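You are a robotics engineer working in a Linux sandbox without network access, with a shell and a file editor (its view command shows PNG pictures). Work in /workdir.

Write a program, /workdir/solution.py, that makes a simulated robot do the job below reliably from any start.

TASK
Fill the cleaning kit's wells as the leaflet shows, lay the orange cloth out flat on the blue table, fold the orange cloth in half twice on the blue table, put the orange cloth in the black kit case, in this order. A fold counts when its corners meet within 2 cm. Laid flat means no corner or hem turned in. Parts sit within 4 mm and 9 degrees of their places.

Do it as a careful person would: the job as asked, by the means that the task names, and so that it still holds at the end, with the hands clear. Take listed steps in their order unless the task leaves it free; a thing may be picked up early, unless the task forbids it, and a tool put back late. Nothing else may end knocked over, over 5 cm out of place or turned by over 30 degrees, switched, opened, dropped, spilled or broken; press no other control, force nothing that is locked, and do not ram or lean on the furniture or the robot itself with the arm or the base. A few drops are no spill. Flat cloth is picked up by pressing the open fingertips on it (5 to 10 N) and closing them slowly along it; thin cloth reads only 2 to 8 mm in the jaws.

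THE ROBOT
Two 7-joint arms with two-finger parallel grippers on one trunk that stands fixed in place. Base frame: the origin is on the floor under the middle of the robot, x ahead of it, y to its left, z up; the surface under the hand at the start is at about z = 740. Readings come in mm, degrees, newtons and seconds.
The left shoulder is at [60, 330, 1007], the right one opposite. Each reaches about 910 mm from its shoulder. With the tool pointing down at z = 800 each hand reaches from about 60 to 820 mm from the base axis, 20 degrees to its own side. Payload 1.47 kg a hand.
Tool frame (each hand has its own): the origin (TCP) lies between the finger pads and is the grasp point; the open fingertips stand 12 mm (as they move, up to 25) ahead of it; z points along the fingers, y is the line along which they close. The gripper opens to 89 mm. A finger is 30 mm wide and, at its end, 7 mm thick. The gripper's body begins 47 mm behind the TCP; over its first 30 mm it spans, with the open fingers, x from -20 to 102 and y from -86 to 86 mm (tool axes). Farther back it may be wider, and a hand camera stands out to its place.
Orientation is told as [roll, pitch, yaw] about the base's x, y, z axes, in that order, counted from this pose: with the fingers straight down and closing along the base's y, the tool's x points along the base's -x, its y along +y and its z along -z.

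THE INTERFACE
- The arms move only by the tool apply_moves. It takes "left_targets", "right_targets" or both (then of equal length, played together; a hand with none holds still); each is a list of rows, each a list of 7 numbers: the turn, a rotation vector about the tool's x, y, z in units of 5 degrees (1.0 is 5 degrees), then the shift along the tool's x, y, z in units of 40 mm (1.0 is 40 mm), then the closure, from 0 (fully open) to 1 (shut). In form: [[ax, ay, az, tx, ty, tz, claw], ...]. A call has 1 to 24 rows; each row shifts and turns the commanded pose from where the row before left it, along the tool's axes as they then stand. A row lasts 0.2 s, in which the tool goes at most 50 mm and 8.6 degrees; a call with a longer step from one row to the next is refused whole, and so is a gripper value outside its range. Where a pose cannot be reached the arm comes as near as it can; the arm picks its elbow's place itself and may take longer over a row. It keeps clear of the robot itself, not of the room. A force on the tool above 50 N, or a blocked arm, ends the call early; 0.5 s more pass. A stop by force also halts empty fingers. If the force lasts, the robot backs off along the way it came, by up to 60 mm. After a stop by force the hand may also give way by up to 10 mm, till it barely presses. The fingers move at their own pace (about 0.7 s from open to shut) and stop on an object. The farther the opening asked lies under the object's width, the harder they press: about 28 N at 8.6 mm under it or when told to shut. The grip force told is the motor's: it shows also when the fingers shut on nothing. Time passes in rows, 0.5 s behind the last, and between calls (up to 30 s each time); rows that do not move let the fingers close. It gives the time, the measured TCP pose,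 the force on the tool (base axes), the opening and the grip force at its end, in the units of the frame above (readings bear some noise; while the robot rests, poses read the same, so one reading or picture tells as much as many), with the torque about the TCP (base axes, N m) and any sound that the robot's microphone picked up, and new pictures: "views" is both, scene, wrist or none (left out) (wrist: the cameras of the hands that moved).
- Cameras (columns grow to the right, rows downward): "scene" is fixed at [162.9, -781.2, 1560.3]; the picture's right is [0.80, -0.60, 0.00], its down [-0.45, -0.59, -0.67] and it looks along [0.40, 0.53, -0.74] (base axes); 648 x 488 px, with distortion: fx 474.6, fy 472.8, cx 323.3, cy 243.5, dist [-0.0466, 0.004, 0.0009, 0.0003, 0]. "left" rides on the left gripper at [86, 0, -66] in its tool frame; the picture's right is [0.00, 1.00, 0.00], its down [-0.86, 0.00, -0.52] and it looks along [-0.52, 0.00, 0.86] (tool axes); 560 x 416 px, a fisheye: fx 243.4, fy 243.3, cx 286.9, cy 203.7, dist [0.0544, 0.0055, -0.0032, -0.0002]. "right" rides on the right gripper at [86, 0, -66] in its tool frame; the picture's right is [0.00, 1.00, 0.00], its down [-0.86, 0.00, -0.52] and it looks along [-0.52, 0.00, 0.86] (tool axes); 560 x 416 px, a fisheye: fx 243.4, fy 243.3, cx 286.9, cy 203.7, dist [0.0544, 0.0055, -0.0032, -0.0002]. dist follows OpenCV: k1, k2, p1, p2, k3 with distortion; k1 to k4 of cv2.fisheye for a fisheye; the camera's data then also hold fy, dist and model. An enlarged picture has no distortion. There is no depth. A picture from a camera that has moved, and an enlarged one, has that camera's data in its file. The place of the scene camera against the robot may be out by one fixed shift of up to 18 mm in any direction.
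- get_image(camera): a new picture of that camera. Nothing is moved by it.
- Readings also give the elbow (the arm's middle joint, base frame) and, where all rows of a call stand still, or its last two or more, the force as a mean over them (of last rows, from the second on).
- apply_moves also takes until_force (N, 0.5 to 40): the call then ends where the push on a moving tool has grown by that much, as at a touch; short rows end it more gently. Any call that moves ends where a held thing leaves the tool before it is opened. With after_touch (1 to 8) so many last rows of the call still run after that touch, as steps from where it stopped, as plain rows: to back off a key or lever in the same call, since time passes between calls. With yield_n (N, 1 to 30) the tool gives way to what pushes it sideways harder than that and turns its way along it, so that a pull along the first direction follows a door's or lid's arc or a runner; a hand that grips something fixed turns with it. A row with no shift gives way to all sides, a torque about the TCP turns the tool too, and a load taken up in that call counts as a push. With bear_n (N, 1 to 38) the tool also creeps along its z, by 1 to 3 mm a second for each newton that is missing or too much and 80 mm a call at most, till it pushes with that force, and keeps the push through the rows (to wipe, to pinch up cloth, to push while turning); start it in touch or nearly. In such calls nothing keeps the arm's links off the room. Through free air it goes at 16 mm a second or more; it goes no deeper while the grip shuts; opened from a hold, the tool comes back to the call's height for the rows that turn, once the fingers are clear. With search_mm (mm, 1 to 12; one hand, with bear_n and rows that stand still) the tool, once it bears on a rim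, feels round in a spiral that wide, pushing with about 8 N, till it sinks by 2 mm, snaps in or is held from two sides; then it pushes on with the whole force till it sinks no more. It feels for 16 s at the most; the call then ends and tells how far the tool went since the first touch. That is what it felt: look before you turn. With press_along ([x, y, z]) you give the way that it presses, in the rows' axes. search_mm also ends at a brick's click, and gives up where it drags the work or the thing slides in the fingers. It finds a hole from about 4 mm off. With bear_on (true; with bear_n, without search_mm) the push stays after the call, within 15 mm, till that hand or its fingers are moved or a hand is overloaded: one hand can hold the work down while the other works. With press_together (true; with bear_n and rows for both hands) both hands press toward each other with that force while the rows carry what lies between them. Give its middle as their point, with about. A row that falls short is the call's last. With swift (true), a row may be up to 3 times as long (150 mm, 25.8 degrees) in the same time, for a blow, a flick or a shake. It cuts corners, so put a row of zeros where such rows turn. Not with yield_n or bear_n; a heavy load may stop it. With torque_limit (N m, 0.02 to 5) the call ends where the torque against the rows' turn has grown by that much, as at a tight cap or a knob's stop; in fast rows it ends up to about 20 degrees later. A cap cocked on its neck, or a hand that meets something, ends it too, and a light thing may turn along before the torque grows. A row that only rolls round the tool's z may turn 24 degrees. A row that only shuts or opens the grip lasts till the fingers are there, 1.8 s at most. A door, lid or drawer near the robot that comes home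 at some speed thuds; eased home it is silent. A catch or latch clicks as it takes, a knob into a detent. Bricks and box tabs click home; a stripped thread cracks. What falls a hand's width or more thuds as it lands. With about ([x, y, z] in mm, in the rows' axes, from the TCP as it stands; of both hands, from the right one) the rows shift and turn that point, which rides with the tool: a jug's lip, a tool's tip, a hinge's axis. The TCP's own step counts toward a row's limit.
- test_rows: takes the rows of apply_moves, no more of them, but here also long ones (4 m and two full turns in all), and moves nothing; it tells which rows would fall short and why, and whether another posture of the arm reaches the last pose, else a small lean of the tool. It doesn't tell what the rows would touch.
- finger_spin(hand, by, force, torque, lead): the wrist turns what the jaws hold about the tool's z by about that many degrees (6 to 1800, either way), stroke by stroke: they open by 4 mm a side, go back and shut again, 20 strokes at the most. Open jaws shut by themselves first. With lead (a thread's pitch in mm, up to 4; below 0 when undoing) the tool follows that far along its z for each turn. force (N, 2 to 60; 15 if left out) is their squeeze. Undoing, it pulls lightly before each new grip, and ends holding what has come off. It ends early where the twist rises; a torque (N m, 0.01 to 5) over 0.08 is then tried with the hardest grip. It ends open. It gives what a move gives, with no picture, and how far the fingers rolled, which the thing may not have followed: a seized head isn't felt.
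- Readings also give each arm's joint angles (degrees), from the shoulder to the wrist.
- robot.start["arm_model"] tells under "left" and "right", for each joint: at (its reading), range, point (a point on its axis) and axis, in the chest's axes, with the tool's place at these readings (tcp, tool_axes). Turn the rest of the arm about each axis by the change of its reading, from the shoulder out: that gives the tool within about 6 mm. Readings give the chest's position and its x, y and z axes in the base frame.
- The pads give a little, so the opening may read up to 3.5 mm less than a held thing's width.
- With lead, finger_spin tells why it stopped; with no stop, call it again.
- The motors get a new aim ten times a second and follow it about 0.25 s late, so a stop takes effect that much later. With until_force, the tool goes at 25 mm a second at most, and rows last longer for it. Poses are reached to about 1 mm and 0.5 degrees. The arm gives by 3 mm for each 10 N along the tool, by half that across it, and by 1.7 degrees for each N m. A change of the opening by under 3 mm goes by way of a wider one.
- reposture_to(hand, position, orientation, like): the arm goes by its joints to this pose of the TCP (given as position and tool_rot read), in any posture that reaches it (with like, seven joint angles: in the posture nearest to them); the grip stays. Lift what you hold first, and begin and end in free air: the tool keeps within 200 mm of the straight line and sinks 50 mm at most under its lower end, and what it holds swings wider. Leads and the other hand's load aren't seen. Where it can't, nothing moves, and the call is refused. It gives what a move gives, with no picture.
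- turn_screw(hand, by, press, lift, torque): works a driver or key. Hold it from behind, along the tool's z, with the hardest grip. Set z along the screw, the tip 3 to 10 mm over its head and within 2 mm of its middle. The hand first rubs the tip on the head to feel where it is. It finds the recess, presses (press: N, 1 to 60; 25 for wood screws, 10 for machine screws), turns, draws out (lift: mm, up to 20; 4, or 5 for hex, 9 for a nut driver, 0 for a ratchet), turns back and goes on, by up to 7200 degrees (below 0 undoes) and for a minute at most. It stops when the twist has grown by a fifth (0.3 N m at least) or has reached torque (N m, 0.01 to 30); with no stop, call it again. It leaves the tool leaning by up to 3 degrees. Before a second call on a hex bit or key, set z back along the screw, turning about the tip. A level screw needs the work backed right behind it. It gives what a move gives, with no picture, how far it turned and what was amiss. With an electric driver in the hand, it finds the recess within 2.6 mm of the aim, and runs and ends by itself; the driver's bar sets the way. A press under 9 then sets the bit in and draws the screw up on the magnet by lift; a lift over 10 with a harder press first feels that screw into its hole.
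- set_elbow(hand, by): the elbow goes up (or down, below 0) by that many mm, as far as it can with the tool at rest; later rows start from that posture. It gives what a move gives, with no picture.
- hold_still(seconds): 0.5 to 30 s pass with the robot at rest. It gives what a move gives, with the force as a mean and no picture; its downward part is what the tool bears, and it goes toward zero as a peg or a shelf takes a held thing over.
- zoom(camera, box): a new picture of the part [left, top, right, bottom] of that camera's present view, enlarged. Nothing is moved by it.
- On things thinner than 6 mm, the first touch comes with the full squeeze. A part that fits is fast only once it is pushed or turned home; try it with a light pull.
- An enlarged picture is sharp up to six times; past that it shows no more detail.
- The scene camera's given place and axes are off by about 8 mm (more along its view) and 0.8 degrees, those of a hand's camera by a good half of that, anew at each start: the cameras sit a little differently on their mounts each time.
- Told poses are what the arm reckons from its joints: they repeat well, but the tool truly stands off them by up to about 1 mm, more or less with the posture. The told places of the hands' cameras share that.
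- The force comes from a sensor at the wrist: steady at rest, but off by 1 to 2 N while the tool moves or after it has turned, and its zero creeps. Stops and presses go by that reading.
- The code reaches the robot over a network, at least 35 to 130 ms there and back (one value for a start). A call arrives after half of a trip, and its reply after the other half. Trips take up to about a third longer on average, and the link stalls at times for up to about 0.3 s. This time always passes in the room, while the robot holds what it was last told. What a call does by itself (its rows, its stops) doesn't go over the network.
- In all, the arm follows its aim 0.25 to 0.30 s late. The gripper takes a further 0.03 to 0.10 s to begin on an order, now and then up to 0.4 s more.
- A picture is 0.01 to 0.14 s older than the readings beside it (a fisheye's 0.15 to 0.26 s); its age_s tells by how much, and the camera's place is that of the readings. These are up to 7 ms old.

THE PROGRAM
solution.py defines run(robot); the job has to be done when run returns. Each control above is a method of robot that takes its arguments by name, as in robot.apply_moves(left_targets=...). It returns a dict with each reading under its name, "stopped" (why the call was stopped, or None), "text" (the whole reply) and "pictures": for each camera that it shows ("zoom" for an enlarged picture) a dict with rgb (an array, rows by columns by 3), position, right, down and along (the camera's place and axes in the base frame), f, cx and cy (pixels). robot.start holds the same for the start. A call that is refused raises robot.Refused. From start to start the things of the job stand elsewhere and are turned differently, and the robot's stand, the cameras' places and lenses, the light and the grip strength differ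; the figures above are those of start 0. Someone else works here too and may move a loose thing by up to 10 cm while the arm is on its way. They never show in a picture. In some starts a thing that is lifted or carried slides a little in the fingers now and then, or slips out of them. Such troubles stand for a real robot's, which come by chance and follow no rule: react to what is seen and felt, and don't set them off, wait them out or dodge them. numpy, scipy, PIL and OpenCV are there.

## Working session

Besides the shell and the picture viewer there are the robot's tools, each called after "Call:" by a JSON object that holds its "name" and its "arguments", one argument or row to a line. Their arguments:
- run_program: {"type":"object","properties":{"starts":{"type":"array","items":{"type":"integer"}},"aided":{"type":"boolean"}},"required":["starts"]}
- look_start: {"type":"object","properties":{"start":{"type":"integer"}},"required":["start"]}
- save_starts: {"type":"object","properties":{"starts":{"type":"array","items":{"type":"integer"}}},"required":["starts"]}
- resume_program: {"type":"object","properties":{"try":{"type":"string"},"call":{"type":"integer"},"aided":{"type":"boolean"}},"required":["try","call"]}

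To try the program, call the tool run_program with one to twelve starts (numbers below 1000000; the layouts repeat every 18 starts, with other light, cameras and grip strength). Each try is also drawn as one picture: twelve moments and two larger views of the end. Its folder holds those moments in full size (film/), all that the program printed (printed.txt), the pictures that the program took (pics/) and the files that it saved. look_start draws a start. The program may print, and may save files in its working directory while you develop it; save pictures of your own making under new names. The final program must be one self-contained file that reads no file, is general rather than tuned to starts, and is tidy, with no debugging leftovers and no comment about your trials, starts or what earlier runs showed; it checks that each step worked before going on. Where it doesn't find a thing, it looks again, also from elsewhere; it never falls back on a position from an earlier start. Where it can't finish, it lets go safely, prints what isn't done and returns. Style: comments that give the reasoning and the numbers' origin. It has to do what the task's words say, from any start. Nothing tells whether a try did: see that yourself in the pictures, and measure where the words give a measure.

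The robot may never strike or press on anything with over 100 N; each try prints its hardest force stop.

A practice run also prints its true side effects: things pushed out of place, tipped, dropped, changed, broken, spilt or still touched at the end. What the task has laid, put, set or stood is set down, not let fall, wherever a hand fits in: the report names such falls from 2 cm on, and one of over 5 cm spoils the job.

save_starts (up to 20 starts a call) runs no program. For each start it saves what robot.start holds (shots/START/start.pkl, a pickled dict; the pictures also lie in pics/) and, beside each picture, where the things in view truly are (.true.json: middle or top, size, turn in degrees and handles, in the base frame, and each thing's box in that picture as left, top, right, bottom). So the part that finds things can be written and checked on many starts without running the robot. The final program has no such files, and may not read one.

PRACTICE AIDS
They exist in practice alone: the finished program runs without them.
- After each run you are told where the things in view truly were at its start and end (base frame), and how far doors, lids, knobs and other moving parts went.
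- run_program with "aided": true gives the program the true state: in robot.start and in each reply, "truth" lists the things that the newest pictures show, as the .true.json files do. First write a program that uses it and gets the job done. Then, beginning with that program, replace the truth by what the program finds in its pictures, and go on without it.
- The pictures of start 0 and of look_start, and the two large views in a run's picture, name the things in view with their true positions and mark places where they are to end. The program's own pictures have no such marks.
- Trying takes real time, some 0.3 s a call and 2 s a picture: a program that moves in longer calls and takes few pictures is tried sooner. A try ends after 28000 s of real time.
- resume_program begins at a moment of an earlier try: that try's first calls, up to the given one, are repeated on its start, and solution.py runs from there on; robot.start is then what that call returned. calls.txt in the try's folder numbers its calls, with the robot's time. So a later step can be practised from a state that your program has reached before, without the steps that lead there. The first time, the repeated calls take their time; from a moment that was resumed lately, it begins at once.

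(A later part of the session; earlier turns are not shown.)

Call:
{"name": "run_program", "arguments": {
  "starts": [0,2,3,5,7,9,10,11,12,14,15,16],
  "aided": true
}}

```text
start 0: the program ran to its end; ended at 259 s after 159 calls; force stops 0; side effects: kit tube on the floor; picture: runs/063_start0/film.png
truly, at the start (base frame, mm): solvent bottle middle [653.0, -310.0, 784.0], turned 165.0 degrees; swab tube middle [674.0, -152.0, 781.0], turned 86.0 degrees; reel cleaner middle [671.0, -207.0, 776.0], turned -148.0 degrees; orange cloth middle [622.0, 219.0, 757.0], its own corners [[572.0, 295.0, 746.0], [615.0, 216.0, 741.0], [558.0, 186.0, 757.0], [682.0, 321.0, 741.0]], 26% lying open; blue table top [680.0, 50.0, 740.0], turned -90.0 degrees; black kit case top [490.0, -204.0, 744.0], turned -90.0 degrees; black kit case middle [490.0, -240.0, 755.0], turned -90.0 degrees
truly, at the end (base frame, mm): solvent bottle middle [524.0, -448.0, 757.0], turned 180.0 degrees; swab tube middle [122.0, -507.0, 11.0], turned -125.0 degrees; reel cleaner middle [468.0, -336.0, 782.0], turned -63.0 degrees; orange cloth middle [622.0, 219.0, 757.0], its own corners [[572.0, 295.0, 746.0], [615.0, 216.0, 741.0], [558.0, 186.0, 757.0], [682.0, 321.0, 741.0]], 26% lying open; blue table top [680.0, 50.0, 740.0], turned -90.0 degrees; black kit case top [490.0, -204.0, 744.0], turned -90.0 degrees; black kit case middle [490.0, -240.0, 755.0], turned -90.0 degrees

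start 2: the program ran to its end; ended at 231 s after 130 calls; force stops 0; side effects: none; picture: runs/063_start2/film.png
truly, at the start (base frame, mm): solvent bottle middle [680.0, -24.0, 784.0], turned 11.0 degrees; swab tube middle [710.0, -333.0, 781.0], turned -45.0 degrees; reel cleaner middle [627.0, -67.0, 776.0], turned 90.0 degrees; orange cloth middle [570.0, 229.0, 762.0], its own corners [[528.0, 309.0, 748.0], [550.0, 232.0, 742.0], [522.0, 230.0, 758.0], [668.0, 296.0, 741.0]], 24% lying open; blue table top [680.0, 100.0, 740.0], turned -90.0 degrees; black kit case top [490.0, -154.0, 744.0], turned -90.0 degrees; black kit case middle [490.0, -190.0, 755.0], turned -90.0 degrees; leaflet middle [875.0, -181.0, 873.0], turned -91.0 degrees
truly, at the end (base frame, mm): solvent bottle middle [500.0, -186.0, 761.0], turned -174.0 degrees; swab tube middle [489.0, -322.0, 780.0], turned -156.0 degrees; reel cleaner middle [431.0, -319.0, 798.0], turned -90.0 degrees; orange cloth middle [570.0, 229.0, 762.0], its own corners [[528.0, 309.0, 748.0], [550.0, 232.0, 742.0], [522.0, 230.0, 758.0], [668.0, 296.0, 741.0]], 24% lying open; blue table top [680.0, 100.0, 740.0], turned -90.0 degrees; black kit case top [490.0, -154.0, 744.0], turned -90.0 degrees; black kit case middle [490.0, -190.0, 755.0], turned -90.0 degrees

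start 3: the program ran to its end; ended at 248 s after 141 calls; force stops 0; side effects: kit tube on the floor; kit bottle was dropped, not set down; kit cassette was dropped, not set down; picture: runs/063_start3/film.png
truly, at the start (base frame, mm): solvent bottle middle [631.0, -355.0, 784.0], turned 75.0 degrees; swab tube middle [706.0, -317.0, 781.0], turned -6.0 degrees; reel cleaner middle [725.0, -165.0, 776.0], turned 62.0 degrees; orange cloth middle [508.0, 220.0, 761.0], its own corners [[413.0, 243.0, 752.0], [482.0, 205.0, 743.0], [539.0, 124.0, 784.0], [545.0, 347.0, 741.0]], 28% lying open; blue table top [680.0, 0.0, 740.0], turned -90.0 degrees; black kit case top [490.0, -254.0, 744.0], turned -90.0 degrees
truly, at the end (base frame, mm): solvent bottle middle [520.0, -484.0, 757.0], turned 16.0 degrees; swab tube middle [-159.0, -447.0, 11.0], turned 115.0 degrees; reel cleaner middle [427.0, -309.0, 772.0], turned 66.0 degrees; orange cloth middle [508.0, 220.0, 761.0], its own corners [[413.0, 243.0, 752.0], [482.0, 205.0, 743.0], [539.0, 124.0, 784.0], [545.0, 347.0, 741.0]], 28% lying open; blue table top [680.0, 0.0, 740.0], turned -90.0 degrees; black kit case top [490.0, -254.0, 744.0], turned -90.0 degrees; black kit case middle [490.0, -290.0, 755.0], turned -90.0 degrees

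start 5: the program ran to its end; ended at 240 s after 131 calls; force stops 0; side effects: none; picture: runs/063_start5/film.png
truly, at the start (base frame, mm): solvent bottle middle [693.0, -269.0, 784.0], turned -67.0 degrees; swab tube middle [524.0, -36.0, 781.0], turned 71.0 degrees; reel cleaner middle [626.0, -447.0, 776.0], turned 17.0 degrees; orange cloth middle [603.0, 328.0, 761.0], its own corners [[553.0, 406.0, 751.0], [573.0, 321.0, 742.0], [526.0, 288.0, 741.0], [687.0, 381.0, 741.0]], 22% lying open; blue table top [680.0, 50.0, 740.0], turned -90.0 degrees; black kit case top [490.0, -204.0, 744.0], turned -90.0 degrees
truly, at the end (base frame, mm): solvent bottle middle [575.0, -317.0, 785.0], turned -18.0 degrees; swab tube middle [480.0, -244.0, 755.0], turned -2.0 degrees; reel cleaner middle [499.0, -322.0, 804.0], turned -42.0 degrees; orange cloth middle [603.0, 328.0, 761.0], its own corners [[553.0, 406.0, 751.0], [573.0, 321.0, 742.0], [526.0, 288.0, 741.0], [687.0, 381.0, 741.0]], 22% lying open; blue table top [680.0, 50.0, 740.0], turned -90.0 degrees; black kit case top [490.0, -204.0, 744.0], turned -90.0 degrees; black kit case middle [490.0, -240.0, 755.0], turned -90.0 degrees

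start 7: the program ran to its end; ended at 238 s after 141 calls; force stops 0; side effects: none; picture: runs/063_start7/film.png
truly, at the start (base frame, mm): solvent bottle middle [596.0, -453.0, 784.0], turned -128.0 degrees; swab tube middle [600.0, -164.0, 781.0], turned -80.0 degrees; reel cleaner middle [660.0, -323.0, 776.0], turned -153.0 degrees; orange cloth middle [560.0, 223.0, 760.0], its own corners [[465.0, 248.0, 745.0], [535.0, 204.0, 743.0], [538.0, 180.0, 763.0], [597.0, 333.0, 741.0]], 28% lying open; blue table top [630.0, 0.0, 740.0], turned -90.0 degrees; black kit case top [440.0, -254.0, 744.0], turned -90.0 degrees; black kit case middle [440.0, -290.0, 755.0], turned -90.0 degrees; leaflet middle [827.0, -327.0, 873.0], turned -97.0 degrees
truly, at the end (base frame, mm): solvent bottle middle [477.0, -408.0, 811.0], turned -98.0 degrees; swab tube middle [416.0, -390.0, 809.0], turned -78.0 degrees; reel cleaner middle [435.0, -295.0, 758.0], turned -8.0 degrees; orange cloth middle [560.0, 223.0, 760.0], its own corners [[465.0, 248.0, 745.0], [535.0, 204.0, 743.0], [538.0, 180.0, 763.0], [597.0, 333.0, 741.0]], 28% lying open; blue table top [630.0, 0.0, 740.0], turned -90.0 degrees; black kit case top [440.0, -254.0, 744.0], turned -90.0 degrees; black kit case middle [440.0, -290.0, 755.0], turned -90.0 degrees

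start 9: the program ran to its end; ended at 250 s after 131 calls; force stops 0; side effects: none; picture: runs/063_start9/film.png
truly, at the start (base frame, mm): solvent bottle middle [554.0, -192.0, 784.0], turned -25.0 degrees; swab tube middle [607.0, -64.0, 781.0], turned 113.0 degrees; reel cleaner middle [578.0, 102.0, 776.0], turned 12.0 degrees; orange cloth middle [485.0, 337.0, 759.0], its own corners [[421.0, 406.0, 751.0], [480.0, 346.0, 741.0], [425.0, 300.0, 745.0], [563.0, 425.0, 741.0]], 27% lying open; blue table top [580.0, 150.0, 740.0], turned -90.0 degrees; black kit case top [390.0, -104.0, 744.0], turned -90.0 degrees
truly, at the end (base frame, mm): solvent bottle middle [390.0, -224.0, 811.0], turned -96.0 degrees; swab tube middle [399.0, -145.0, 755.0], turned -1.0 degrees; reel cleaner middle [329.0, -134.0, 772.0], turned 129.0 degrees; orange cloth middle [485.0, 337.0, 759.0], its own corners [[421.0, 406.0, 751.0], [480.0, 346.0, 741.0], [425.0, 300.0, 745.0], [563.0, 425.0, 741.0]], 27% lying open; blue table top [580.0, 150.0, 740.0], turned -90.0 degrees; black kit case top [390.0, -104.0, 744.0], turned -90.0 degrees; black kit case middle [390.0, -140.0, 755.0], turned -90.0 degrees

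start 10: the program ran to its end; ended at 244 s after 137 calls; force stops 0; side effects: kit cassette on the floor; kit bottle was dropped, not set down; kit cassette was dropped, not set down; picture: runs/063_start10/film.png
truly, at the start (base frame, mm): solvent bottle middle [618.0, -240.0, 784.0], turned 92.0 degrees; swab tube middle [561.0, -54.0, 781.0], turned 76.0 degrees; reel cleaner middle [547.0, -149.0, 776.0], turned -161.0 degrees; orange cloth middle [464.0, 319.0, 763.0], its own corners [[417.0, 395.0, 748.0], [450.0, 317.0, 741.0], [405.0, 286.0, 741.0], [548.0, 385.0, 741.0]], 24% lying open; blue table top [580.0, 150.0, 740.0], turned -90.0 degrees; black kit case top [390.0, -104.0, 744.0], turned -90.0 degrees
truly, at the end (base frame, mm): solvent bottle middle [569.0, -223.0, 757.0], turned -90.0 degrees; swab tube middle [561.0, -55.0, 781.0], turned 72.0 degrees; reel cleaner middle [106.0, -414.0, 14.0], turned 72.0 degrees; orange cloth middle [464.0, 319.0, 763.0], its own corners [[417.0, 395.0, 748.0], [450.0, 317.0, 741.0], [405.0, 286.0, 741.0], [548.0, 385.0, 741.0]], 24% lying open; blue table top [580.0, 150.0, 740.0], turned -90.0 degrees; black kit case top [390.0, -104.0, 744.0], turned -90.0 degrees; black kit case middle [390.0, -140.0, 755.0], turned -90.0 degrees

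start 11: the program ran to its end; ended at 244 s after 129 calls; force stops 0; side effects: none; picture: runs/063_start11/film.png
truly, at the start (base frame, mm): solvent bottle middle [543.0, 54.0, 784.0], turned -87.0 degrees; swab tube middle [616.0, 94.0, 781.0], turned -34.0 degrees; reel cleaner middle [638.0, -83.0, 776.0], turned -155.0 degrees; orange cloth middle [465.0, 390.0, 759.0], its own corners [[398.0, 460.0, 741.0], [461.0, 399.0, 741.0], [403.0, 354.0, 751.0], [546.0, 485.0, 741.0]], 26% lying open; blue table top [580.0, 150.0, 740.0], turned -90.0 degrees; black kit case top [407.0, -246.0, 744.0], turned 1.0 degrees; black kit case middle [444.0, -245.0, 755.0], turned 1.0 degrees
truly, at the end (base frame, mm): solvent bottle middle [596.0, -125.0, 757.0], turned -143.0 degrees; swab tube middle [528.0, -421.0, 751.0], turned -4.0 degrees; reel cleaner middle [659.0, -229.0, 754.0], turned -51.0 degrees; orange cloth middle [465.0, 390.0, 759.0], its own corners [[398.0, 460.0, 741.0], [461.0, 399.0, 741.0], [403.0, 354.0, 751.0], [546.0, 485.0, 741.0]], 26% lying open; blue table top [580.0, 150.0, 740.0], turned -90.0 degrees; black kit case top [407.0, -246.0, 744.0], turned 1.0 degrees; black kit case middle [444.0, -245.0, 755.0], turned 1.0 degrees

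start 12: the program ran to its end; ended at 232 s after 128 calls; force stops 0; side effects: kit bottle was dropped, not set down; kit cassette was dropped, not set down; picture: runs/063_start12/film.png
truly, at the start (base frame, mm): solvent bottle middle [794.0, -396.0, 784.0], turned -179.0 degrees; swab tube middle [676.0, -80.0, 781.0], turned 154.0 degrees; reel cleaner middle [739.0, -269.0, 776.0], turned -77.0 degrees; orange cloth middle [608.0, 244.0, 763.0], its own corners [[561.0, 323.0, 760.0], [554.0, 251.0, 743.0], [529.0, 212.0, 741.0], [677.0, 309.0, 741.0]], 21% lying open; blue table top [730.0, 50.0, 740.0], turned -90.0 degrees; black kit case top [540.0, -204.0, 744.0], turned -90.0 degrees
truly, at the end (base frame, mm): solvent bottle middle [590.0, -196.0, 761.0], turned -112.0 degrees; swab tube middle [528.0, -362.0, 809.0], turned -85.0 degrees; reel cleaner middle [480.0, -480.0, 754.0], turned 17.0 degrees; orange cloth middle [608.0, 244.0, 763.0], its own corners [[561.0, 323.0, 760.0], [554.0, 251.0, 743.0], [529.0, 212.0, 741.0], [677.0, 309.0, 741.0]], 21% lying open; blue table top [730.0, 50.0, 740.0], turned -90.0 degrees; black kit case top [540.0, -204.0, 744.0], turned -90.0 degrees; black kit case middle [540.0, -240.0, 755.0], turned -90.0 degrees

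start 14: the program ran to its end; ended at 254 s after 131 calls; force stops 0; side effects: none; picture: runs/063_start14/film.png
truly, at the start (base frame, mm): solvent bottle middle [670.0, -225.0, 784.0], turned 81.0 degrees; swab tube middle [745.0, -282.0, 781.0], turned 89.0 degrees; reel cleaner middle [709.0, -60.0, 776.0], turned 85.0 degrees; orange cloth middle [613.0, 298.0, 757.0], its own corners [[538.0, 363.0, 743.0], [600.0, 293.0, 741.0], [645.0, 152.0, 741.0], [683.0, 409.0, 741.0]], 36% lying open; blue table top [680.0, 50.0, 740.0], turned -90.0 degrees; black kit case top [490.0, -204.0, 744.0], turned -90.0 degrees
truly, at the end (base frame, mm): solvent bottle middle [546.0, -281.0, 787.0], turned -94.0 degrees; swab tube middle [575.0, -192.0, 755.0], turned 4.0 degrees; reel cleaner middle [418.0, -214.0, 770.0], turned 179.0 degrees; orange cloth middle [613.0, 298.0, 757.0], its own corners [[538.0, 363.0, 743.0], [600.0, 293.0, 741.0], [645.0, 152.0, 741.0], [683.0, 409.0, 741.0]], 36% lying open; blue table top [680.0, 50.0, 740.0], turned -90.0 degrees; black kit case top [490.0, -204.0, 744.0], turned -90.0 degrees; black kit case middle [490.0, -240.0, 755.0], turned -90.0 degrees

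start 15: the program ran to its end; ended at 216 s after 128 calls; force stops 0; side effects: none; picture: runs/063_start15/film.png
truly, at the start (base frame, mm): solvent bottle middle [651.0, -373.0, 784.0], turned -66.0 degrees; swab tube middle [660.0, -215.0, 781.0], turned 159.0 degrees; reel cleaner middle [512.0, -27.0, 776.0], turned 172.0 degrees; orange cloth middle [497.0, 243.0, 765.0], its own corners [[446.0, 314.0, 750.0], [461.0, 257.0, 741.0], [423.0, 211.0, 742.0], [597.0, 302.0, 741.0]], 22% lying open; blue table top [630.0, 50.0, 740.0], turned -90.0 degrees; black kit case top [440.0, -204.0, 744.0], turned -90.0 degrees
truly, at the end (base frame, mm): solvent bottle middle [616.0, -354.0, 757.0], turned -90.0 degrees; swab tube middle [397.0, -449.0, 751.0], turned -175.0 degrees; reel cleaner middle [379.0, -242.0, 758.0], turned 174.0 degrees; orange cloth middle [497.0, 243.0, 765.0], its own corners [[446.0, 314.0, 750.0], [461.0, 257.0, 741.0], [423.0, 211.0, 742.0], [597.0, 302.0, 741.0]], 22% lying open; blue table top [630.0, 50.0, 740.0], turned -90.0 degrees; black kit case top [440.0, -204.0, 744.0], turned -90.0 degrees; black kit case middle [440.0, -240.0, 755.0], turned -90.0 degrees

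start 16: the program ran to its end; ended at 235 s after 130 calls; force stops 0; side effects: none; picture: runs/063_start16/film.png
truly, at the start (base frame, mm): solvent bottle middle [683.0, -159.0, 784.0], turned 16.0 degrees; swab tube middle [627.0, -227.0, 781.0], turned 78.0 degrees; reel cleaner middle [620.0, -50.0, 776.0], turned 174.0 degrees; orange cloth middle [487.0, 211.0, 762.0], its own corners [[408.0, 274.0, 751.0], [480.0, 207.0, 741.0], [445.0, 175.0, 771.0], [528.0, 314.0, 741.0]], 27% lying open; blue table top [630.0, 0.0, 740.0], turned -90.0 degrees; black kit case top [440.0, -254.0, 744.0], turned -90.0 degrees; black kit case middle [440.0, -290.0, 755.0], turned -90.0 degrees; leaflet middle [850.0, -186.0, 873.0], turned -93.0 degrees
truly, at the end (base frame, mm): solvent bottle middle [524.0, -391.0, 787.0], turned -87.0 degrees; swab tube middle [396.0, -494.0, 751.0], turned 164.0 degrees; reel cleaner middle [516.0, -232.0, 771.0], turned 0.0 degrees; orange cloth middle [487.0, 211.0, 762.0], its own corners [[408.0, 274.0, 751.0], [480.0, 207.0, 741.0], [445.0, 175.0, 771.0], [528.0, 314.0, 741.0]], 27% lying open; blue table top [630.0, 0.0, 740.0], turned -90.0 degrees; black kit case top [440.0, -254.0, 744.0], turned -90.0 degrees; black kit case middle [440.0, -290.0, 755.0], turned -90.0 degrees
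```

```bash
cd /workdir && cp final_058.py solution.py && wc -l src/*.py && cat build.sh
```

```text
  291 src/p1_base.py
  219 src/p2_eyes.py
  433 src/p3_kit.py
  672 src/p4_cloth.py
   46 src/p5_run.py
 1661 total
#!/bin/bash
cd /workdir; cat src/p[1-5]_*.py > dev/sol.py
if [ "$1" = final ]; then cp dev/sol.py solution.py; else cat dev/sol.py $1 dev/shim.py > solution.py; fi
python3 -m py_compile solution.py; python3 -m pyflakes dev/sol.py 2>/dev/null; wc -l dev/sol.py
```

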